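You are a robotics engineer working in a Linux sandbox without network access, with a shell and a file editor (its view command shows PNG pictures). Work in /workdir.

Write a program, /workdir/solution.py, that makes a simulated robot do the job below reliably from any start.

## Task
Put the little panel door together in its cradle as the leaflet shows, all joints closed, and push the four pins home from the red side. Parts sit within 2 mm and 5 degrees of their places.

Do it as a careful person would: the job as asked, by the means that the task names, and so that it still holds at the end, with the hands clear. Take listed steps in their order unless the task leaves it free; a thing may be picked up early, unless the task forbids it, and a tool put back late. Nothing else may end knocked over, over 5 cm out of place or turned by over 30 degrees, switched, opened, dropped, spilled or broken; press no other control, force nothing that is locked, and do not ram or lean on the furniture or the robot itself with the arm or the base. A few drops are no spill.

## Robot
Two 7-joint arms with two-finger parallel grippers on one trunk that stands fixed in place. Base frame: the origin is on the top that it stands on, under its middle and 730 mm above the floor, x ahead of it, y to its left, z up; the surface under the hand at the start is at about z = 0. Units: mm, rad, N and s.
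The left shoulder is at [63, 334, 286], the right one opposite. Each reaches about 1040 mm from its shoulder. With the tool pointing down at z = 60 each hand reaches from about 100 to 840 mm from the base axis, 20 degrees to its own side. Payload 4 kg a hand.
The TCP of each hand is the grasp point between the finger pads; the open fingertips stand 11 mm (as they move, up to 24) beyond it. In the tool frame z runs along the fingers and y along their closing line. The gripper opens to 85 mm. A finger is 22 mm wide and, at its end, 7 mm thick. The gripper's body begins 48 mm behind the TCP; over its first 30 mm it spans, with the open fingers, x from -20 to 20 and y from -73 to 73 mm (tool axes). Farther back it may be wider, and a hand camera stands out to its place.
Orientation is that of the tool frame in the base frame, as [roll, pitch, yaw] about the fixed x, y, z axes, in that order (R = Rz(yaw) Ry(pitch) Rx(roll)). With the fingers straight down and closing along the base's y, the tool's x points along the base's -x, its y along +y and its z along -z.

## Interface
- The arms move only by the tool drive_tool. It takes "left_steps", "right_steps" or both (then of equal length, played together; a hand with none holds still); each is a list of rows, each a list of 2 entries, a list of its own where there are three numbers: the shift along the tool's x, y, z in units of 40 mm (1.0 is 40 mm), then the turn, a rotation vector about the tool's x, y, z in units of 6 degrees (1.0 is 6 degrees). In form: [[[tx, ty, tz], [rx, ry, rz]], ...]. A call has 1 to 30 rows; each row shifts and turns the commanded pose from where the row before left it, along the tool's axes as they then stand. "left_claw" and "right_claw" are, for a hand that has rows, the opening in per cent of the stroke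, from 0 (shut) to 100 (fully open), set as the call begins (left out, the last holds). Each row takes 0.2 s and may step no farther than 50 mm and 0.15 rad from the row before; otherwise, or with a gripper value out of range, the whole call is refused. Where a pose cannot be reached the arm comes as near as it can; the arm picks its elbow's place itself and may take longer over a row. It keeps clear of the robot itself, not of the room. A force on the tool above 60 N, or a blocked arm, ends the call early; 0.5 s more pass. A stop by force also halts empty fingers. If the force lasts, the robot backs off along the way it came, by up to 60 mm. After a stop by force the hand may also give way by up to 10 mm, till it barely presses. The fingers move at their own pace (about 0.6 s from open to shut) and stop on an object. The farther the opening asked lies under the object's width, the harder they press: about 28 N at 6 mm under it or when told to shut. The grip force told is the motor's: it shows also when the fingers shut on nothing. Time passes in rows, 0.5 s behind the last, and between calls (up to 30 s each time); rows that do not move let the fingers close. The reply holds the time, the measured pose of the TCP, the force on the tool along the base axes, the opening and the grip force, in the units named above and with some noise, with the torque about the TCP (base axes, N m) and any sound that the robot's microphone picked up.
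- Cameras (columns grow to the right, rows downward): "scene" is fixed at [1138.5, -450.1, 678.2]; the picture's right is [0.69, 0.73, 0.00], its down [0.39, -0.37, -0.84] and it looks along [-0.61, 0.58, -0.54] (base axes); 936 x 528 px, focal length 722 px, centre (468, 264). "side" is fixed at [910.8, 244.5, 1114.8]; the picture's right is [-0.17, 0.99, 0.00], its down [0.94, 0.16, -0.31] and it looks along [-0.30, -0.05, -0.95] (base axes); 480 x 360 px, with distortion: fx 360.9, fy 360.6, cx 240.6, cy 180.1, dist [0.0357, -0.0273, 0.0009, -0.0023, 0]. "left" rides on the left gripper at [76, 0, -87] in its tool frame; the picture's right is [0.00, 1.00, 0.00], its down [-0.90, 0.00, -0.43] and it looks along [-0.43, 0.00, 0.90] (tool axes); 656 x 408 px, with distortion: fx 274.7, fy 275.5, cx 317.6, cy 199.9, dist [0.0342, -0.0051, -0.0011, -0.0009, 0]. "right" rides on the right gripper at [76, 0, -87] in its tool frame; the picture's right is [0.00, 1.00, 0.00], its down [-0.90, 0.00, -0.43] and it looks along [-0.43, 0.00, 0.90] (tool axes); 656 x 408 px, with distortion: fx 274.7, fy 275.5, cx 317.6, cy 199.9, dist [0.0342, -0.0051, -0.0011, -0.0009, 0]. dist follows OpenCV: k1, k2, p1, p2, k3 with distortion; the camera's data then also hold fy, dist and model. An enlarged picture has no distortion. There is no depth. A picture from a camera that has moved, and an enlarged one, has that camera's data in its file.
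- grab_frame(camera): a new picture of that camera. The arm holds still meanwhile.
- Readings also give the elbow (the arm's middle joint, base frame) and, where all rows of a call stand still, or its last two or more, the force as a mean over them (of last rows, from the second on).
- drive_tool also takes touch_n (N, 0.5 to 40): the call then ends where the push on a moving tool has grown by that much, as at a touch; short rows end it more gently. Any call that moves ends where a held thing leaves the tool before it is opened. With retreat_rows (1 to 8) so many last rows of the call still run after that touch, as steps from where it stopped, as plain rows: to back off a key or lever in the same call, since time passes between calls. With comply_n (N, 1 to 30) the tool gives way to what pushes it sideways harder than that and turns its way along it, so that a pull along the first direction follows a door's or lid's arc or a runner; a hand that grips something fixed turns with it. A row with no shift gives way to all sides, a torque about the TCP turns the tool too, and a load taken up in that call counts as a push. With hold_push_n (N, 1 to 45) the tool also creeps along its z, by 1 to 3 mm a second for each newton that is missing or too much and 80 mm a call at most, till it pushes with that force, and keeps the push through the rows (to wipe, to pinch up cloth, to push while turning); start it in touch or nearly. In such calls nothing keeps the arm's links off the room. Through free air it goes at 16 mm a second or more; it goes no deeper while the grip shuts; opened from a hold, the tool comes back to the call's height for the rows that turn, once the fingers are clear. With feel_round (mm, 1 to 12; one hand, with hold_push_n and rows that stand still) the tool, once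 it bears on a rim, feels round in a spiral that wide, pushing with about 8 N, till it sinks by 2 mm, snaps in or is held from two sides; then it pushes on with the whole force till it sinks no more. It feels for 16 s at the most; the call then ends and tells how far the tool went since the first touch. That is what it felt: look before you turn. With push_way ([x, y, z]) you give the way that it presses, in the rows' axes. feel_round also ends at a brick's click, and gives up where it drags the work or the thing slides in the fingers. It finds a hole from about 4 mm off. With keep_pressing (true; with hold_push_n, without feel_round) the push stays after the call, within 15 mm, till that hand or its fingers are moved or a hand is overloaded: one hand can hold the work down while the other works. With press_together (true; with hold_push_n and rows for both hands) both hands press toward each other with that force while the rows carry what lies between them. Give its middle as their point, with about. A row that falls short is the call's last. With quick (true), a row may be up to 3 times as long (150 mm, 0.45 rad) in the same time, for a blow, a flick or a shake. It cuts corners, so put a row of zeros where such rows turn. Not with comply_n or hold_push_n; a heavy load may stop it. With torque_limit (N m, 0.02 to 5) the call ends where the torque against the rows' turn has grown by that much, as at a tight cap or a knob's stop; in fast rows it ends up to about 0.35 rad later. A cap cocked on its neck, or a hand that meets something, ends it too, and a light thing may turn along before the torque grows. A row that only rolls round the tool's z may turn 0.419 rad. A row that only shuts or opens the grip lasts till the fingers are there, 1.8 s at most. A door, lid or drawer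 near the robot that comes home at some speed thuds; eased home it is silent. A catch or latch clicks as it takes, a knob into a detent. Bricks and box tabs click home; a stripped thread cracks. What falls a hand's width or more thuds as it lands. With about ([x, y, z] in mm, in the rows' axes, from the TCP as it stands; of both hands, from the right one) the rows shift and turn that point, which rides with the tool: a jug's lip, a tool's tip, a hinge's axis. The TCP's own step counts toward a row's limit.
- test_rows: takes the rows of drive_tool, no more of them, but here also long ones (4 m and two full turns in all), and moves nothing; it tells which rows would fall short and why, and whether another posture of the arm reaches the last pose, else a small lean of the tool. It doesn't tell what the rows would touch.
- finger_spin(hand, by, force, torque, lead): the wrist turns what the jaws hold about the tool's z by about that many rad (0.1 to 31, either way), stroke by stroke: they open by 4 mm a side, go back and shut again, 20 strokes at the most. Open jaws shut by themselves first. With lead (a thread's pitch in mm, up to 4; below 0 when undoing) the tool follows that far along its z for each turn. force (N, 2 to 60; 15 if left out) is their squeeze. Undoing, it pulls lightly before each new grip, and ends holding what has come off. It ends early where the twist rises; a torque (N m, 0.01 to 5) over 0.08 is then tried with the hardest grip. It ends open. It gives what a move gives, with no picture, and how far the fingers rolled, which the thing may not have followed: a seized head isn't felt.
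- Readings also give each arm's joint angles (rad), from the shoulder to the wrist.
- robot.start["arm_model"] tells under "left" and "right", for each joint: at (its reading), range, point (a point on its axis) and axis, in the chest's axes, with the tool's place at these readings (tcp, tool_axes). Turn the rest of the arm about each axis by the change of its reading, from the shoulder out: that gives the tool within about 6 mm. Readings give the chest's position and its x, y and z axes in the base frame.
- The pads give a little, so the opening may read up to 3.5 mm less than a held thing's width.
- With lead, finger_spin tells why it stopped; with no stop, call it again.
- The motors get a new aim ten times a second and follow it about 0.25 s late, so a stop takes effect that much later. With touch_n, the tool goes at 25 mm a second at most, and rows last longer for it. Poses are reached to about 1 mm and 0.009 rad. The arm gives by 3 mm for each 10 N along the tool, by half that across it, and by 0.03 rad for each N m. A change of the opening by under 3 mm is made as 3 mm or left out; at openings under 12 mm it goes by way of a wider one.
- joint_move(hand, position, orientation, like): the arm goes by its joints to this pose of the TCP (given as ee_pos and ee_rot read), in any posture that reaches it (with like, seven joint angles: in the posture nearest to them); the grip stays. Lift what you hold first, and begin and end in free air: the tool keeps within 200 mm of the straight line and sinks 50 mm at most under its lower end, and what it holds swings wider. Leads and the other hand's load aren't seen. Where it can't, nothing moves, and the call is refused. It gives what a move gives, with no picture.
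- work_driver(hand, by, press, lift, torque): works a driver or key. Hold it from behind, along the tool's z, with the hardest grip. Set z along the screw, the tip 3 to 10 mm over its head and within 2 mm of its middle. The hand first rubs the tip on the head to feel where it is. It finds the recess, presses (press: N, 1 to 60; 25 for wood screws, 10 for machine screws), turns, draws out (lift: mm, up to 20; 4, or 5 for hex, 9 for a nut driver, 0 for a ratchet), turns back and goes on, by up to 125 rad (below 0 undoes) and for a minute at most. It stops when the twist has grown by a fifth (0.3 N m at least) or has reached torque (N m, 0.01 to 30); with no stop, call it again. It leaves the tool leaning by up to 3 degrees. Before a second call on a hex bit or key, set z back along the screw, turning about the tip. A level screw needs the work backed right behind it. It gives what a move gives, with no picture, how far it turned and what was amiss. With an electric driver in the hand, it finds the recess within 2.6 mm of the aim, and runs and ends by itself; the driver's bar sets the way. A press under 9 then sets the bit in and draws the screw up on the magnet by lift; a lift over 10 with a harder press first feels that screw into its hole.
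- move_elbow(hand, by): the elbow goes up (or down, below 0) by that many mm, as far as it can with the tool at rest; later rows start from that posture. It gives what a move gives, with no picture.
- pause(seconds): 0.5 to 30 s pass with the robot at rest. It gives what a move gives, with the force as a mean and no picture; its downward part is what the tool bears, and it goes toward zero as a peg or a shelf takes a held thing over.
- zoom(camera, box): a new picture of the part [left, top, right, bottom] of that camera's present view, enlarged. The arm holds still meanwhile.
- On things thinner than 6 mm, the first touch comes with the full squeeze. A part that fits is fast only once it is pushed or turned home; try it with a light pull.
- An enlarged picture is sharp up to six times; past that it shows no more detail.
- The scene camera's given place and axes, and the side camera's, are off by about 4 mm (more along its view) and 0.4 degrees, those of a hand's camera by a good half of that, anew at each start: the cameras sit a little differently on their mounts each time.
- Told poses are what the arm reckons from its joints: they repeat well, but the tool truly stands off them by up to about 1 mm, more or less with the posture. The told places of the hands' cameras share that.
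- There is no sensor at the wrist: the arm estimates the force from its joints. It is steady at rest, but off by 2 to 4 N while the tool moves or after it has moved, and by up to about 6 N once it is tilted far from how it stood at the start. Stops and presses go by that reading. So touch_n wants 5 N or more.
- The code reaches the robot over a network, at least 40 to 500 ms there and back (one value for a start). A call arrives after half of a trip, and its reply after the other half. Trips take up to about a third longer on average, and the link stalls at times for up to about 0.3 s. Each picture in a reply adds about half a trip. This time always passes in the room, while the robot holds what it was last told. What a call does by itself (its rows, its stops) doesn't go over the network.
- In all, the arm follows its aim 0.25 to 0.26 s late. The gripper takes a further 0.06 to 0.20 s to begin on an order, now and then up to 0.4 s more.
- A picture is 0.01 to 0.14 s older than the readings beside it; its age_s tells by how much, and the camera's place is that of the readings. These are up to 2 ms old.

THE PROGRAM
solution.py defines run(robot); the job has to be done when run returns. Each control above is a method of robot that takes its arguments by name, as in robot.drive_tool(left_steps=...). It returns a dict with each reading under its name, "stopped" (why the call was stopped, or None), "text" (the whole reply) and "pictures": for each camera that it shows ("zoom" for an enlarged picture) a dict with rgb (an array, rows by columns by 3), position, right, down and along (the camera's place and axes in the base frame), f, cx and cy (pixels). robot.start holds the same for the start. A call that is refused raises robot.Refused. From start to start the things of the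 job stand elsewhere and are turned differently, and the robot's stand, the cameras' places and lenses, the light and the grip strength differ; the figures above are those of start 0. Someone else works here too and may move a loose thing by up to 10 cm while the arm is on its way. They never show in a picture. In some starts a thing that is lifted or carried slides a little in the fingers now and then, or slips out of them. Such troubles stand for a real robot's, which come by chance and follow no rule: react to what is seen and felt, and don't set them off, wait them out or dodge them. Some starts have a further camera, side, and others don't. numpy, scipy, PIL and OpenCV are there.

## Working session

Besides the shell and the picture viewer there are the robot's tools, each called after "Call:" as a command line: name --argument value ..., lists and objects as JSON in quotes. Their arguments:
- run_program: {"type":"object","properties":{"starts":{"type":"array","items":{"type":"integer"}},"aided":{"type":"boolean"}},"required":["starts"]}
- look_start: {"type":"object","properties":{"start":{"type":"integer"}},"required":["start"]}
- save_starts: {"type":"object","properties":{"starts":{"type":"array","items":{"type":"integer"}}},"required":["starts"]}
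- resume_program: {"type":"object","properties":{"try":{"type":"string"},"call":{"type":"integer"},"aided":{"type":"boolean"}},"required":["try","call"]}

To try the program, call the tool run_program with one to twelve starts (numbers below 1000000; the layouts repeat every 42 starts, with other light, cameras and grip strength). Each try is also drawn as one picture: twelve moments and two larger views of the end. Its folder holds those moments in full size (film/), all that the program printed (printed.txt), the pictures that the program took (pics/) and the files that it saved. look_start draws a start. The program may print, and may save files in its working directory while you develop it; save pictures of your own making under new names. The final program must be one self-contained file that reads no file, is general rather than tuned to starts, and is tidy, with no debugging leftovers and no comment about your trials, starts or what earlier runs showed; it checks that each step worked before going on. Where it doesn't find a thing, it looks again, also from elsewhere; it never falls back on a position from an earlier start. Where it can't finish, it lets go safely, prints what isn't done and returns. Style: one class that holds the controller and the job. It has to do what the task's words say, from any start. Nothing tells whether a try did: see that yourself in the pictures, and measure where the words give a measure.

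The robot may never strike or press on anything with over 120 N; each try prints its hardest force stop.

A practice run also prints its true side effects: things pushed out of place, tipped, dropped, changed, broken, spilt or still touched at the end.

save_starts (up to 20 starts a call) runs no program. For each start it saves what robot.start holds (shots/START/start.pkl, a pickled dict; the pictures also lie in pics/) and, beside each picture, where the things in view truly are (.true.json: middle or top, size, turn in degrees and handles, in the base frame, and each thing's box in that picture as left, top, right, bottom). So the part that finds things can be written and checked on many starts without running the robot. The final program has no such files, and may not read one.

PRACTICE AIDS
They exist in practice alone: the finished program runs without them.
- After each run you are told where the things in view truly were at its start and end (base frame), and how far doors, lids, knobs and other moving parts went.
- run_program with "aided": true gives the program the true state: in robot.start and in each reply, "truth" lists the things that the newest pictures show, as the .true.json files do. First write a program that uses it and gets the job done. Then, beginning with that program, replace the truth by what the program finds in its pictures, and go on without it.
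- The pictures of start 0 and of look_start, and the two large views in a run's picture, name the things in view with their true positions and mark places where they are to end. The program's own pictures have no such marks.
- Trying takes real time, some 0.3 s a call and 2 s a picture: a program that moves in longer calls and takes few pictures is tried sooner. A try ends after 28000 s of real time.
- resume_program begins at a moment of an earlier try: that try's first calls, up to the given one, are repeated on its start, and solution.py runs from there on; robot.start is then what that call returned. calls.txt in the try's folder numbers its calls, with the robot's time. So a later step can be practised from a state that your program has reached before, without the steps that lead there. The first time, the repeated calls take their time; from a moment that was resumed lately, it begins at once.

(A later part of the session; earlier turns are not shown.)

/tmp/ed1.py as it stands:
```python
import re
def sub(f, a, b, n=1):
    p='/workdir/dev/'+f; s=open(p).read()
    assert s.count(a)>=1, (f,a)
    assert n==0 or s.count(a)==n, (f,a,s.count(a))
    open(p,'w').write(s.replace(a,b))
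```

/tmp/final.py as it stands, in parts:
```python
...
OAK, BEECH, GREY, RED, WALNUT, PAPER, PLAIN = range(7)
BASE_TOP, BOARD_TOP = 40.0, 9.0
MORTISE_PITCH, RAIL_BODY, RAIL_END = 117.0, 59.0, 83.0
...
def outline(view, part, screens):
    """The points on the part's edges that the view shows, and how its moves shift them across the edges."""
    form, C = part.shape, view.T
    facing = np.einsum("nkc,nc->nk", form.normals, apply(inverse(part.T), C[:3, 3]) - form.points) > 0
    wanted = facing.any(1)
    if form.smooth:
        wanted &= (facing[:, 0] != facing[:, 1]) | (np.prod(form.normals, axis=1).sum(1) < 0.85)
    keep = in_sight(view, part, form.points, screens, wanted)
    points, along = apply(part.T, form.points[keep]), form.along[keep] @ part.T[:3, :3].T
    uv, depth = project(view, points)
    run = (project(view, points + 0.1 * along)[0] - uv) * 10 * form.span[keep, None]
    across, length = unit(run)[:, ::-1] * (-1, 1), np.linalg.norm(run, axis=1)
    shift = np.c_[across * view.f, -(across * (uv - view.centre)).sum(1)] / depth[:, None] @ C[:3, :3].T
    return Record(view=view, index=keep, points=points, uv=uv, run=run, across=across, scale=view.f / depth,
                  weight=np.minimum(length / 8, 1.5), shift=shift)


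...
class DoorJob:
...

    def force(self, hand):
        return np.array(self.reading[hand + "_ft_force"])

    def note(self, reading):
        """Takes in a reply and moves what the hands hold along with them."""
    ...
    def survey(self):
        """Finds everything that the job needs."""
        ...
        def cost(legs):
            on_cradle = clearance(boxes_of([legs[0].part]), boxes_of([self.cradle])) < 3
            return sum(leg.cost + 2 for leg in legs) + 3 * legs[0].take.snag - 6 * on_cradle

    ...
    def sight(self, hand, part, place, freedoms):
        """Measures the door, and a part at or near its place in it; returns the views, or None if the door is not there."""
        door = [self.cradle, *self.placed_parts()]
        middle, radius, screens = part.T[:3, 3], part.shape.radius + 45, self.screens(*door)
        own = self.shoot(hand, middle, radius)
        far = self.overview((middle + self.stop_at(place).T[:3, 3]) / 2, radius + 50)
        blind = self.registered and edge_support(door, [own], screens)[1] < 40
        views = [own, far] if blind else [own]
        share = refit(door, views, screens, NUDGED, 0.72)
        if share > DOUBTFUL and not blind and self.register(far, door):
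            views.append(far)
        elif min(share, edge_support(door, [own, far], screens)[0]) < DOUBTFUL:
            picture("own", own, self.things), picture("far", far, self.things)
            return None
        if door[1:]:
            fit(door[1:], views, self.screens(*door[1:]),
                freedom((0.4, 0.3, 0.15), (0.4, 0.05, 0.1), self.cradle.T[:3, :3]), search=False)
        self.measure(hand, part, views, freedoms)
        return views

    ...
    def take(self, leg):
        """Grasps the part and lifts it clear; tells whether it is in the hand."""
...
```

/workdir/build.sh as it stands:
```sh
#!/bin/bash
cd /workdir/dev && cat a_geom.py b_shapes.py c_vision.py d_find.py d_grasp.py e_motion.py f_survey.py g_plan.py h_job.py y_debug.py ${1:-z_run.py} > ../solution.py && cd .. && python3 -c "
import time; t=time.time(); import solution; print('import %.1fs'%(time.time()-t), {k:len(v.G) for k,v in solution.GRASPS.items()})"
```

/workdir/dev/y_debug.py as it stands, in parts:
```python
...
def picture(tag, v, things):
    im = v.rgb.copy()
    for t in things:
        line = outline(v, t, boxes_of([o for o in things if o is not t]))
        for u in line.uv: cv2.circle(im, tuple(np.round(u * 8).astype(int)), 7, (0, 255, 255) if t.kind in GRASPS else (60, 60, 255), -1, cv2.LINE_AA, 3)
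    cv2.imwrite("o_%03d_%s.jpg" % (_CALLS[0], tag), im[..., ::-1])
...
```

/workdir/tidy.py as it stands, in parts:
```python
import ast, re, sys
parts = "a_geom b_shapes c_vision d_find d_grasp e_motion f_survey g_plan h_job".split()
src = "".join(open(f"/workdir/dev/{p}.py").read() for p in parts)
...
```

```bash
sed -n 2150,2580p /tmp/final.py
```

```text
        self.release(hand)

    def easiest(self, runs, tolls, fixed, opening, least):
        """Of runs of tool poses, the easiest that leaves the hand that much room: its hand, number, posture and cost."""
        free = np.nonzero(clearance(placed(runs, hand_boxes(opening)), fixed, 5).min(1) > least)[0]
        options = [Record(hand=hand, number=i, q=q, cost=cost + tolls[i]) for hand in HANDS if len(free)
                   for i, q, cost in zip(free, *self.reach(hand, runs[free], fixed))]
        return min(options, key=lambda option: option.cost, default=Record(number=0, cost=np.inf))

    def ways_to_drag(self, part):
        """Spots on the part's top with level shifts and turns about them, first those that make it easiest to pick up.

        A panel is turned by the fingers; another part only swivels where it would brush against something.
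        """
        fixed, start, body, rated = self.screens(part), part.T, part.shape.boxes[-(part.kind == "panel")], []
        size, shares, panel = body[3, :3], np.linspace(0, 1, 7)[:, None], part.kind == "panel"
        for offset, length, k in product((0,) if panel else (0, 0.4, -0.4, 0.8, -0.8), (45, 90), range(12)):
            spot = apply(start, body[:3, 3] + offset * size * (size == size.max()))
            spot, way = spot + Z * (size / np.maximum(np.abs(start[2, :3]), 0.01)).min(), length * turn(k * 30 * DEG * Z) @ X
            for angle in (0, 20, -20, 40, -40):
                path = pose(turn(shares * angle * DEG * Z), spot + shares * way) @ shifted(start, -spot)
                gaps = clearance(placed(shifted(path, 3 * Z), part.shape.boxes), fixed)
                if gaps.min() > min(gaps[0], 0) - 1 - abs(angle) / 5 and gaps[-1] > min(gaps[0], 0) - 1:
                    part.T = path[-1]
                    ease = self.plan_scoop(part).cost if panel else min(
                        take.total[take.tool[:, 2, 2] < -0.62].min(initial=np.inf) for take in self.takes(part))
                    rated.append((min(ease, 30 + np.linalg.norm(part.T[:3, 3]) / 20) + length / 60 + abs(angle) / 10
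                                  + 2 * abs(offset) + self.off_table(part.T[:3, 3]) / 10, spot, way, angle * DEG * panel))
                    if not panel:
                        break
        part.T = start
        return [entry[1:] for entry in sorted(rated, key=lambda entry: entry[0])]

    def drag(self, part):
        """Draws a part that cannot be picked up to a better place, under the tips of the fingers."""
        leans = np.array([(0, 0, 0)] + [lean * DEG * turn(k * 30 * DEG * Z) @ X for lean in (20, 38) for k in range(12)])
        turns, opening = (turn(leans)[:, None] @ pointing_down(np.arange(12) * 30 * DEG)).reshape(-1, 3, 3), 0.0
        if part.kind == "panel":
            along, opening = part.T[:3, 2], 60.0
            turns = np.array([frame(turn(lean * DEG * along) @ (along[2] * along - Z), sign * along)
                              for lean, sign in product((0, 20, -20, 38, -38), (1, -1))])
        shares = np.linspace(0, 1, 16)[:, None]
        for spot, way, angle in self.ways_to_drag(part):
            moves = pose(turn(1.5 * angle * shares * Z), spot + 1.15 * shares * way) @ pose(p=-spot)
            runs = moves @ pose(turns, spot - fingertip(opening) * turns[:, :, 2])[:, None]
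            runs = np.concatenate([shifted(runs[:, :1], 60 * Z), runs, shifted(runs[:, -1:], 60 * Z)], 1)
            best = self.easiest(runs[:, [0, 1, 4, 7, 10, 13, 16, 17]], 10 * turns[:, 2, 2], self.obstacles("left", part), opening, 3)
            if np.isfinite(best.cost):
                hand, (start, *run, _) = best.hand, runs[best.number]
                self.use(hand)
                self.set_opening(hand, opening)
                if self.travel(hand, start, best.q):
                    self.advance(hand, shifted(run[0], -12 * Z), 3, 6)
                    self.drive(hand, run, start=run[0], hold_push_n=8, push_way=list(-run[0][2, :3]))
                    self.move(hand, shifted(self.tool(hand), 60 * Z), 15)
                    part.T = shifted(part.T, way)
                    return

    def backstops(self, panel, end):
        """Paths along which a level panel can be pushed by this end till its other end lies flat against a side face."""
        ahead, shares = end[:3, 2], np.linspace(0, 1, 8)[:, None]
        corners = apply(end, [(side * 45.6, 0, PANEL_LENGTH) for side in (-1, 1)])
        for B, k, sign in product(boxes_of([self.cradle, *self.boards]), (0, 1), (1, -1)):
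            inward = sign * B[:3, k]
            if end[2, 1] < 0.997 or ahead @ inward < np.cos(30 * DEG) or abs(end[2, 3] - B[2, 3]) > B[3, 2] - 1:
                continue
            corner = corners[(corners @ inward).argmax()]
            length = ((B[:3, 3] - corner) @ inward - B[3, k]) / (ahead @ inward)
            angle, pivot = np.arcsin(np.cross(ahead, inward)[2]), corner + length * ahead
            path = np.r_[shifted(end, shares * length * ahead), pose(turn(shares * angle * Z), pivot) @ shifted(end, -corner)]
            touch = apply(path[-1], [(x, 0, PANEL_LENGTH) for x in (-12, 12)] + [(0, 0, PANEL_LENGTH)])
            touch[2] += (pivot - touch[2]) * (abs(angle) > 5 * DEG)
            if (-4 < length < 130 and np.abs((touch - B[:3, 3]) @ B[:3, 1 - k]).max() < B[3, 1 - k]
                    and clearance(placed(shifted(path @ inverse(end) @ panel.T, 3 * Z), panel.shape.boxes),
                                  self.screens(panel)).min() > -4):
                yield path, abs(length) / 50 + 8 * abs(angle)

    def plan_scoop(self, panel):
        """The best way to tip a flat panel up: with a finger well under a raised end, or against a backstop."""
        ways, tolls, fixed = [], [], self.obstacles("left", panel)
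        for end in (end for end in panel.T @ PANEL_ENDS if end[2, 1] > 0):
            options = [(np.repeat([end], 16, 0), slope, 7.0, 8 * slope) for slope in (25 * DEG, 38 * DEG)]
            options += [(path, 68 * DEG, 2.0, 4 + toll) for path, toll in self.backstops(panel, end)]
            for (path, slope, bite, toll), aside, roll in product(options, (0, 10, -10), (0, np.pi)):
                ways.append((path @ pose(p=aside * X), slope, roll, bite))
                tolls.append(toll + abs(aside) / 5)
        runs = np.array([scooping(*way)[[0, 0, 1, 4, 8, 12, 16, 20, 26, 32, 38, -1]] for way in ways])
        runs[:, 0] = runs[:, 0] @ pose(p=-BACK * Z)
        best = self.easiest(runs, np.array(tolls), fixed, SCOOP_OPENING, -1.0)
        best.way = ways[best.number]
        return best

    def scoop(self, panel, plan):
        """Picks up a panel that lies too flat for a grasp; tells whether it is in the hand."""
        hand, (path, slope, roll, bite), before = plan.hand, plan.way, panel.T
        self.use(hand)
        self.set_opening(hand, SCOOP_OPENING)
        start = scooping(*plan.way)[0]
        if not (self.travel(hand, start @ pose(p=-BACK * Z), plan.q) and self.look_again(hand, panel, 0.45)):
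            return False
        short = (panel.T @ inverse(before) @ path[0] - path[0])[:3, 3] @ path[0, :3, 2]
        start = shifted(start, min(short, 0) * path[0, :3, 2])
        self.move(hand, start @ pose(p=-10 * Z), 15)
        bite += 4.5 - self.advance(hand, start @ pose(p=6 * Z), 1, 5)
        tools = scooping(path, slope, roll, bite)
        self.drive(hand, tools, touch_n=20)
        self.set_opening(hand, 0)
        in_tool = pose(p=((inverse(start) @ panel.T)[0, 3], 0, 42))
        self.held[hand] = Record(part=panel, in_tool=in_tool, width=13.8)
        if not self.gripping(hand):
            self.release(hand)
            return False
        self.move(hand, shifted(self.tool(hand), 70 * Z), 12)
        return True

    # ------------------------------------------------------------ fitting

    def line_up(self, hand, place, short, offset=0 * X):
        """The tool's pose that holds its part that far short of the place."""
        stop = self.stop_at(place)
        return self.tool_for(hand, shifted(stop.T, short * unit(stop.out) + self.cradle.T[:3, :3] @ offset))

    def check_hold(self, hand, place):
        """Measures the door and the part in the hand; tells whether the part can go in as it is held."""
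        part = self.held[hand].part
        views = self.sight(hand, part, place, self.slides(hand, 4, 12))
        if not views:
            self.find_door(hand)
            return False
        best, lead = identify(part, views, self.screens(part)) if family(part.kind) == "rail" else (part, 0)
        if lead > 1.2 and revise(part, best) or turned_round(part, views, self.screens(part)):
            self.held[hand].in_tool = inverse(self.tool(hand)) @ part.T
            return False
        room = clearance(placed(self.line_up(hand, place, 0), hand_boxes(self.opening(hand) + 5)),
                         self.obstacles(hand))
        return part.share > DOUBTFUL and room > -2.5

    def push_home(self, hand, place, offset):
        """One try at lowering the held part into its place; tells whether it is in."""
        part = self.held[hand].part
        for short, pace, checked in ((place.depth - 10, 1.2, place.yields), (6, 4, False), (-7, 1, True)):
            left = self.advance(hand, self.line_up(hand, place, short, offset * (1, short > 6, 1)), pace, 12)
            if not self.gripping(hand) or left > 3 and short > 6:
                return False
            if checked:
                seen = self.sight(hand, part, place, self.slides(hand, 1.5, 5))
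                if not seen or self.misfit(part, place, max(short, 0)) > 5.5:
                    return False
        return True

    def wiggle(self, hand):
        """Circles a little in the plane of the door, so that a pin that has caught finds its way."""
        angle = np.arange(1, 19)[:, None] * 45 * DEG
        circles = np.minimum(0.9 + 0.1 * angle, 14.2 - angle) * (np.cos(angle) * self.cradle.T[:3, 0] + np.sin(angle) * Z)
        self.drive(hand, shifted(self.tool(hand), circles), touch_n=10)

    @contextmanager
    def backing(self, hand, place):
        """Has the other hand stand astride the top stile, to back the door against this one; gives whether it does."""
        helper, stile, stop = other_hand(hand), self.steps[-3][0].part, self.stop_at(place)
        stroke = placed(shifted(self.tool(hand), np.outer((-0.5, 0, 0.5), stop.out)), hand_boxes(self.opening(hand)))
        crowd = grown(np.concatenate([*stroke, link_boxes(self.arms[hand], self.joints(hand))]), 15)
        self.least_room = ROOMS[0]
        access = self.access(helper, stile, stop_on(stile.T, Z), crowd=crowd)
        cost = access.total + np.linalg.norm(access.tool[:, :3, 3] - stop.T[:3, 3], axis=1) / 25
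        tool, width = access.tool[cost.argmin()], access.table.width[cost.argmin()]
        if not (np.isfinite(cost.min()) and self.travel(helper, tool @ pose(p=-BACK * Z), access.q[cost.argmin()])):
            yield False
            return
        opening = self.roomy_opening(helper, stile, tool, width)
        self.set_opening(helper, opening)
        self.advance(helper, tool @ pose(p=-45 * Z), 5, 8)
        if astride := self.advance(helper, tool, 4, 8) < 4:
            self.set_opening(helper, width + 2.5)
        yield astride
        self.set_opening(helper, opening)
        self.move(helper, self.tool(helper) @ pose(p=-BACK * Z), 20)
        self.park(helper)

    def strokes(self, hand, place, offset, deep, force):
        """Pushes the held pin on from that depth, by strokes that the door can follow if it binds; returns its depth."""
        before = -STROKE
        while before + 3 < deep < place.depth - 3 and self.gripping(hand):
            aim = min(deep + STROKE, place.depth + 2.5)
            self.advance(hand, self.line_up(hand, place, place.depth - aim, offset), 1.2, force)
            before, deep = deep, self.depth_in(hand, place)
            if deep < min(aim - 3, place.depth - 1.2):
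                self.wiggle(hand)
                deep = self.depth_in(hand, place)
        return max(before, deep)

    def push_pin(self, hand, place, offset):
        """One try at pushing the held pin in, with the door backed if it leans away; tells whether the pin is in."""
        deep = self.strokes(hand, place, offset, 0.0, 7)
        if place.yields and 0 < deep < place.depth - 4 and self.gripping(hand):
            self.move(hand, self.line_up(hand, place, place.depth - deep, offset), 2)
            with self.backing(hand, place) as backed:
                deep = self.strokes(hand, place, offset, deep, 12) if backed else deep
        return deep > 10

    def viewpoints(self, hand, place):
        """Takes a camera to one spot after another from where it sees the place from the red side; yields its hand."""
        outward, distance = 1 if place.T[0, 3] > 0 else -1, 200 + SHAPES[place.kind].radius
        for hand, aside in product((hand, other_hand(hand)), (0.6, -0.6, 0.2)):
            self.use(hand)
            toward = self.cradle.T[:3, :3] @ (aside * outward, -0.45 if place.kind == "pin" else -1, 1)
            if self.face(hand, self.stop_at(place).T[:3, 3], distance, toward):
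                yield hand

    def seated(self, hands, place, part, limits):
        """Checks that the part sits home, by a limit for a first look and one for later looks, taken by these hands."""
        place.part, axes = part, self.stop_at(place).T[:3, :3]
        freedoms = [freedom(1.5, 1 / DEG / part.shape.radius), freedom((0.8, 0.8, 8), 1.5 / DEG / part.shape.radius, axes),
                    freedom(6, 4 / DEG / part.shape.radius)]
        for look, hand in zip(range(4), hands):
            part.T, part.share = self.stop_at(place).T, 0.0
            if not self.sight(hand, part, place, freedoms):
                self.find_door(hand)
            if part.share > (DOUBTFUL if look else 0.6) and self.misfit(part, place) < limits[look > 0]:
                part.T = self.stop_at(place).T
                return True
            if part.share > DOUBTFUL and look:
                break
        return False

    def press(self, part, place):
        """Gives a pin that stands proud one stroke with the shut fingers, if there is a way; returns the hand."""
        stop, proud = self.stop_at(place), self.offsets(part, place)[0].mean()
        self.least_room = ROOMS[0]
        best = min((self.access(hand, part, stop, Record(table=PRESSES, total=PRESSES.cost)) for hand in HANDS),
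                   key=lambda access: access.total.min())
        hand, tool, out = best.hand, best.tool[best.total.argmin()], unit(stop.out)
        if not np.isfinite(best.total.min()):
            return hand
        self.use(hand)
        self.set_opening(hand, 0)
        if self.travel(hand, shifted(tool, stop.out), best.q[best.total.argmin()]):
            self.move(hand, shifted(tool, (proud + 4) * out), 15)
            self.settle(hand, shifted(tool, (proud + 4) * out))
            with self.backing(hand, place) if place.yields and proud > 4.5 else nullcontext(False) as backed:
                self.advance(hand, shifted(tool, (-4 if backed else max(proud, 3) - STROKE) * out), 1, 9 + 3 * backed)
                self.move(hand, shifted(tool, stop.out / 2), 10)
            self.move(hand, shifted(tool, stop.out), 10)
        else:
            self.failed[hand].append(tool)
        return hand

    def secure(self, hand, place, part):
        """Tells whether the part is home, after pressing it if it is a pin; else it counts as loose or lost."""
        pressed, part.stuck_in = [], None
        while not self.seated(chain([hand], self.viewpoints(hand, place)), place, part,
                              (1.3, 2.0) if part.kind != "pin" else (0.7, 0.7 + 0.3 * min(len(pressed), 3))):
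            place.part, (proud, (tip_aside, head_aside)) = None, self.offsets(part, place)
            if part.share < DOUBTFUL or part.kind == "pin" and tip_aside > 6:
                self.forget(part)
                return False
            pressed.append(proud.mean())
            if part.kind != "pin" or head_aside > 11 or len(pressed) > 4 + (pressed[0] - pressed[-1]) / 1.5:
                part.stuck_in = place
                return False
            hand = self.press(part, place)
        if family(part.kind) == "rail":
            self.use(hand)
            if self.inspect(hand, part, []):
                place.part, part.stuck_in = None, place
                return False
            part.T = self.stop_at(place).T
        return True

    def review(self, place):
        """Takes a fresh look at a place and secures what is in it; tells whether that is home."""
        if not place.part:
            self.things.append(thing(place.kind, self.stop_at(place).T))
        part = place.part or self.things[-1]
        for hand in self.viewpoints(self.nearer_hand(self.cradle.T[:3, 3]), place):
            return self.secure(hand, place, part)
        if not place.part:
            self.forget(part)
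        return bool(place.part)

    def insert(self, leg):
        """Lines the part up with its place and pushes it home, feeling to either side where it does not go in.

        A pin is felt for along the camera's line of sight, where the picture tells least.
        """
        hand, part, place, lengthwise, pin = leg.hand, leg.part, leg.put.place, 0.0, leg.part.kind == "pin"
        if not self.check_hold(hand, place):
            return False
        for aside in (0, 2, 3.8, -2, 0.5, 5.5) if pin else (0, 0, 1.1, -1.1, 2.2, -2.2):
            self.advance(hand, self.line_up(hand, place, place.depth + 4), 5, 10)
            before = self.cradle.T
            if not (self.gripping(hand) and self.sight(hand, part, place, self.slides(hand, 1.2, 5)) and part.share > DOUBTFUL):
                break
            self.slid += max(apart(before, self.cradle.T)[0] - 2, 0)
            if self.slid > SLIDE:
                break
            sight_line = (part.T - self.tool(hand) @ self.mount[hand])[:3, 3] @ self.cradle.T[:3, :3]
            offset = aside * (unit(sight_line * (1, 0, 1)) if pin else Y) + lengthwise * X
            self.settle(hand, self.line_up(hand, place, place.depth + 4, offset))
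            if (self.push_pin if pin else self.push_home)(hand, place, offset):
                self.release(hand)
                return self.secure(hand, place, part)
            if not self.gripping(hand):
                break
            if place is self.steps[0][0]:    # an end that has caught on the cradle's stop stands high
                lengthwise -= np.clip(25 * part.T[2, 0] * (part.T[:3, 0] @ self.cradle.T[:3, 0]), -1, 1)
            self.withdraw(hand, place, 10)
        if self.holding(hand):
            self.withdraw(hand, place, HOVER)
        return False

    def withdraw(self, hand, place, clear):
        """Draws the held part straight out till it is that far clear of its way in."""
        stop = self.stop_at(place)
        out = unit(stop.out)
        way = place.depth + clear - (self.held[hand].part.T - stop.T)[:3, 3] @ out
        self.move(hand, shifted(self.tool(hand), max(way, 0) * out), 5)

    # ------------------------------------------------------------ the job

    def carry_out(self, leg):
        """Does one leg; tells whether it went as planned."""
        hand, put = leg.hand, leg.put
        if not (self.held[hand] or self.take(leg)):
            return False
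        if not (self.travel(hand, shifted(put.tool, put.out), put.q) and self.gripping(hand)):
            return False
        if put.aloft:
            self.check_load(hand)
        return put.aloft or (self.insert(leg) if put.place else self.set_down(leg))

    def recover(self, leg):
        """After a leg that went wrong: finds the part again if it has moved or slipped in the hand."""
        part, place = leg.part, leg.put.place
        last_seen = part.T[:3, 3]
        for hand in HANDS:
            if self.held[hand] and not self.gripping(hand):
                self.put_down(hand)
                if place and self.misfit(part, place) < place.depth + HOVER + 10:
                    self.secure(hand, place, part)
                else:
                    self.forget(part)
        if among(part, self.things):
            self.failed[leg.hand].append(leg.put.tool if self.held[leg.hand] else leg.take.tool)
            return
        if part.stuck_in:
            self.review(part.stuck_in)
        self.search(last_seen, [family(part.kind)])

    def fill(self, step):
        """Fills the places of one step."""
        tries, self.reviewed = 6 + 4 * len(step), False
        while places := [place for place in step if not place.part]:
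            if (tries := tries - 1) < 0 or self.slid > SLIDE:
                raise Stuck("the " + places[0].name + " does not go in")
            legs = self.plan(places) or self.make_room(places)
            failed = next((leg for leg in legs if not self.carry_out(leg)), None)
            if failed:
                self.recover(failed)

    def make_room(self, places):
        """Where no plan is open: puts down what is held, moves a part that is in the way, or looks at the parts anew."""
        for hand in HANDS:
            if self.held[hand]:
                self.put_down(hand)
                return []
        for other in (other for place in places for other in self.blockers(place)):
            if legs := self.plan_aside(other, self.takes(other)):
                return legs
        name = family(places[0].kind)
        wanted = [part for part in self.loose_parts() if any(place.kind == part.kind for place in places)]
        wanted.sort(key=lambda part: -part.T[2, 3])
        for part, other in product(wanted, self.loose_parts()):
            if other is not part and other.kind != "panel" and apart(part.T, other.T)[0] < 250:
                self.forget(other)
                freed = any(np.isfinite(take.cost).any() for take in self.takes(part))
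                self.things.append(other)
                if freed and (legs := self.plan_aside(other, self.takes(other))):
                    return legs
        if wanted and name == "panel" and np.isfinite((plan := self.plan_scoop(wanted[0])).cost):
            if self.scoop(wanted[0], plan):
                return []
        elif wanted and self.reviewed:
            self.drag(wanted[0])
        self.reviewed = True
        near = (wanted or [self.boards[name in ("rail", "panel")]])[0].T[:3, 3]
        stuck_in = [part.stuck_in for part in wanted if part.stuck_in]
        self.things = [t for t in self.things if family(t.kind) != name or not among(t, self.loose_parts())]
        lack = self.missing().total()
        for place in stuck_in:
            self.review(place)
        self.search(near, [name])
        if self.missing().total() >= lack and not (name == "pin" and any(map(self.review, places))):
            raise Stuck("cannot find the " + places[0].name)
        return []

    def assemble(self):
        for _ in range(3):
            for step in self.steps:
                self.fill(step)
            if all([self.review(place) for place in self.steps[-2] + self.steps[-1]]):
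                return
        raise Stuck("the pins do not stay home")

    def finish(self):
        """Puts down what the hands still hold and takes them clear."""
        for hand in HANDS:
            if self.held[hand]:
                self.put_down(hand)
        for hand in HANDS:
            self.park(hand)

    def run(self):
        try:
            if not self.things:
                self.survey()
            self.assemble()
            print("The door is assembled and pinned.")
        except Exception as trouble:
            print(f"Stopped: {trouble}. Not done:",
                  ", ".join(place.name for step in self.steps for place in step if not place.part))
        self.finish()


def run(robot):
    DoorJob(robot).run()
```

```bash
cd /workdir; python3 - <<'E'
exec(open('/tmp/ed1.py').read())
sub('h_job.py' if 'picture("own", own, self.things), picture' in open('/workdir/dev/h_job.py').read() else 'g_plan.py','''            picture("own", own, self.things), picture("far", far, self.things)
''','''            picture("own", own, self.things)
            picture("far", far, self.things)
''')
E
cat > tidy_subs.py <<'E'
def rep(a, b):
    global out
    assert out.count(a) == 1, a
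    out = out.replace(a, b)
rep('    @np.errstate(invalid="ignore")\n', '')
rep(', terms=(take.total[k] - take.cost[k], take.cost[k], put.cost[k]))', ')')
rep('            if not self.things:\n                self.survey()\n', '            self.survey()\n')
out = re.sub(r'\n\n\n+(    \S)', r'\n\n\1', out)
E
cat > lint.py <<'E'
import ast, sys, symtable, builtins, re
src = open(sys.argv[1]).read()
top = symtable.symtable(src, "f", "exec")
G = {s.get_name() for s in top.get_symbols() if s.is_assigned() or s.is_imported() or s.is_namespace()}
def walk(t, path):
    for s in t.get_symbols():
        n = s.get_name()
        if s.is_global() and s.is_referenced() and n not in G and not hasattr(builtins, n): print("UNDEFINED", path, n)
        if t.get_type() == "function" and s.is_local() and not s.is_referenced() and n not in ("_", "self", ".0"):
            def used(c): return any(x.get_name() == n and x.is_free() for x in c.get_symbols())
            if not any(used(c) for c in t.get_children()): print("unused", path, n)
    for c in t.get_children(): walk(c, path + "." + c.get_name())
walk(top, "")
tree = ast.parse(src)
names = [n.id for n in ast.walk(tree) if isinstance(n, ast.Name) and isinstance(n.ctx, ast.Load)]
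for g in G:
    if g not in names and g != "run": print("unused global", g)
loads = {n.attr for n in ast.walk(tree) if isinstance(n, ast.Attribute) and isinstance(n.ctx, ast.Load)}
stores = {n.attr for n in ast.walk(tree) if isinstance(n, ast.Attribute) and isinstance(n.ctx, ast.Store)}
kw = {k.arg for n in ast.walk(tree) if isinstance(n, ast.Call) and getattr(n.func, "id", "") == "Record" for k in n.keywords}
cls = [n for n in tree.body if isinstance(n, ast.ClassDef) and n.name == "DoorJob"][0]
meths = {n.name for n in cls.body if isinstance(n, ast.FunctionDef)}
print("never read:", (stores | kw | meths) - loads - {None, "__init__"})
selfs = {n.attr for n in ast.walk(tree) if isinstance(n, ast.Attribute) and getattr(n.value, "id", "") == "self"}
print("self attrs not set:", selfs - stores - meths)
print("long lines:", [(i, len(l)) for i, l in enumerate(src.split("\n"), 1) if len(l) > 125])
E
python3 tidy.py /tmp/final.py; python3 lint.py /tmp/final.py; grep -n "open(\|print(\|picture(\|log(\|keep(" /tmp/final.py
```

```text
2572 lines
unused .planes_of most
unused .inside points
unused .face_spots planes
unused .shape u
unused .shape v
unused .outlines screens
unused .segments image
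unused .segments detector
unused .segments_beside colour
unused .segments_beside along
unused .segments_beside side
unused .distinct tips
unused .lines_in_space colour
unused .poses_on_lines axis
unused .poses_on_lines rolls
unused .identify along
unused .find_wooden lines
unused .find_racked_pins views
unused .find_racked_pins known
unused .find_pins yaw
unused .job_steps.genexpr level
unused .job_steps.genexpr z
unused .DoorJob.__init__ chest
unused .DoorJob.route lowered
unused .DoorJob.looks_round lean
unused .DoorJob.screens leave_out
unused .DoorJob.forget part
unused .DoorJob.search side
unused .DoorJob.blockers way
unused .DoorJob.takes stop
unused .DoorJob.detours lying
unused .DoorJob.measure pads
unused .DoorJob.measure sinking
unused .DoorJob.slides hand
unused .DoorJob.roomy_opening fixed
unused .DoorJob.roomy_opening way
unused .DoorJob.look_again angle
unused .DoorJob.easiest tolls
unused .DoorJob.easiest free
unused .DoorJob.drag along
unused global BOARD_TOP
never read: {'index', 'force'}
self attrs not set: {'SWIVELS'}
long lines: [(1075, 127), (1756, 128), (1786, 126), (1789, 130), (1792, 126), (1996, 130), (2134, 126), (2193, 133), (2216, 126), (2438, 128)]
478:    return np.log(rgb + np.float32(10)) @ np.float32([[0.35, 1, -1], [0.5, 0, 2], [0.15, -1, -1]])
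2563:            print("The door is assembled and pinned.")
2565:            print(f"Stopped: {trouble}. Not done:",
```

```bash
cd /workdir; python3 - <<'E'
import glob
def sub(a,b):
    fs=[f for f in ["/workdir/dev/%s.py"%p for p in "a_geom b_shapes c_vision d_find d_grasp e_motion f_survey g_plan h_job".split()] if a in open(f).read()]
    assert len(fs)==1,(a,fs)
    s=open(fs[0]).read(); assert s.count(a)==1,a
    open(fs[0],'w').write(s.replace(a,b))
sub("BASE_TOP, BOARD_TOP = 40.0, 9.0","BASE_TOP = 40.0")
sub("Record(view=view, index=keep, points=points","Record(view=view, points=points")
sub('''    def force(self, hand):
        return np.array(self.reading[hand + "_ft_force"])

''','')
E
grep -n "self.force\|\.index" dev/[a-h]_*.py
python3 tidy.py /tmp/final.py; awk 'length>120{print NR": "$0}' /tmp/final.py
```

```text
dev/h_job.py:130:        log("    advance", finished, left, self.force(hand), self.opening(hand))
dev/h_job.py:194:        log("closed", step_to(T, self.tool(hand)), self.opening(hand), self.force(hand))
dev/h_job.py:301:                    log("  dragged", self.reading["stopped"], self.tool(hand)[:3, 3] - run[0][:3, 3], self.force(hand))
dev/h_job.py:355:        log("  bite", bite, short, self.force(hand))
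dev/h_job.py:432:        log("  astride", astride, self.opening(helper), self.force(helper))
2569 lines
701:         weights = np.array([line.weight, line.weight * np.minimum((2.5 * line.shift @ lengthwise / line.scale) ** 2, 1)])
725:     """Fits the part afresh from each of the poses, and takes the best fit if it is clearly better than the part's own."""
1030:     free, screened = (np.prod(edge_support(near, views, boxes_of(screens), 1.2, 1)) for screens in (others, others + [part]))
1075:     """Two sets of points round centre where a pin's head may be: at red patches of its size, and on the cradle's red label."""
1107:     return best_pin(pose(turn(np.outer(np.pi + np.r_[0, 0.4, -0.4], across)), head) @ shifted(pin.T, -head), views, screens)
1215:                        *(grasps_on(X, 19.7, Z, ((s * 61, s * 80)[::s], 2.8), ((s * 64, s * 73), (-5, 0, 5)), 100, toll=7)
1434:             way = np.r_[0, np.cumsum(np.linalg.norm(np.diff(apply(T, 100 * np.eye(3)), axis=0), axis=-1).max(-1))][:, None]
1440:             shifts = [30 * Z, 70 * Z, 160 * Z, -70 * T[:3, 2], *(turn(k * 72 * DEG * Z) @ (40, 0, 40) for k in range(5))]
1608:         """Looks at a stile or rail till it is clear what it is and where its groove lies; tells whether that is news."""
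1656:             if refit([seen], views, screens, [loose(part, 2, 2)]) < 0.3 and edge_support([part], views, screens)[1] > 40:
1753:         return [part for part in self.loose_parts() if not self.in_hand(part) and clearance(way, boxes_of([part])).min() < -1.5]
1768:         possible &= np.linalg.norm(wrist - self.arms[hand].shoulder, axis=-1) < self.arms[hand].upper + self.arms[hand].fore
1774:             for boxes, back, share, slack in ((wide[[0, 6]], 0, 0, 0), (wide, 0, 0, 0), (shut, 0, 0, 0), (wide, 30, 0, 1),
1783:                 posture[i, j], cost[i, j] = self.reach(hand, np.stack([at, at @ drawn_back, shifted(at, stop.out)], 1), fixed)
1786:                     cost[i, j] += 4 * (np.linalg.norm(apply(at, [0 * Z, -60 * Z, 60 * X]) - apply(tool, [0 * Z, -60 * Z, 60 * X]),
1789:         found = Record(hand=hand, stop=stop, table=table, cost=np.full(len(costs), np.inf), tool=np.zeros((len(costs), 4, 4)),
1931:         seen, screens, at_door = [thing(part.kind, part.T) for part in parts], self.screens(*parts), parts[0] is self.cradle
1943:         """Fits a part in or near the hand; it may have swung or sunk far between the pads, or stand far out of its hole."""
1952:             try_poses(part, part.T @ pose(p=np.outer((5, 10, 15, 20), Z)), views, screens, [freedom(3, 5), freedom(1, 2)])
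1964:         own, far = self.shoot(hand, middle, part.shape.radius + 45), self.overview(middle - 40 * Z, part.shape.radius + 110)
1970:         """Measures the door, and a part at or near its place in it; returns the views, or None if the door is not there."""
1993:         share = refit(seen, views, self.screens(*door), [freedom((0.4, slide, 0.5), (lean, 0.05, lean / 4), self.cradle.T[:3, :3])
2059:         self.set_opening(hand, self.roomy_opening(hand, hold.part, self.tool(hand), max(hold.width, self.opening(hand))))
2116:         """Lays the part on a board, feeling for it, and with a panel for its stand's slot; tells whether it is there."""
2131:         part.T = shifted(leg.put.after @ inverse(leg.put.T) @ self.nearest_as(part, rest), (part.T - rest)[:3, 3] * (1, 1, 0))
2147:         """Of runs of tool poses, the easiest that leaves the hand that much room: its hand, number, posture and cost."""
2162:             spot, way = spot + Z * (size / np.maximum(np.abs(start[2, :3]), 0.01)).min(), length * turn(k * 30 * DEG * Z) @ X
2171:                                   + 2 * abs(offset) + self.off_table(part.T[:3, 3]) / 10, spot, way, angle * DEG * panel))
2179:         leans = np.array([(0, 0, 0)] + [lean * DEG * turn(k * 30 * DEG * Z) @ X for lean in (20, 38) for k in range(12)])
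2190:             best = self.easiest(runs[:, [0, 1, 4, 7, 10, 13, 16, 17]], 10 * turns[:, 2, 2], self.obstacles("left", part), opening, 3)
2203:         """Paths along which a level panel can be pushed by this end till its other end lies flat against a side face."""
2213:             path = np.r_[shifted(end, shares * length * ahead), pose(turn(shares * angle * Z), pivot) @ shifted(end, -corner)]
2297:         circles = np.minimum(0.9 + 0.1 * angle, 14.2 - angle) * (np.cos(angle) * self.cradle.T[:3, 0] + np.sin(angle) * Z)
2324:         """Pushes the held pin on from that depth, by strokes that the door can follow if it binds; returns its depth."""
2356:         freedoms = [freedom(1.5, 1 / DEG / part.shape.radius), freedom((0.8, 0.8, 8), 1.5 / DEG / part.shape.radius, axes),
2435:             if not (self.gripping(hand) and self.sight(hand, part, place, self.slides(hand, 1.2, 5)) and part.share > DOUBTFUL):
2505:         """Where no plan is open: puts down what is held, moves a part that is in the way, or looks at the parts anew."""
```

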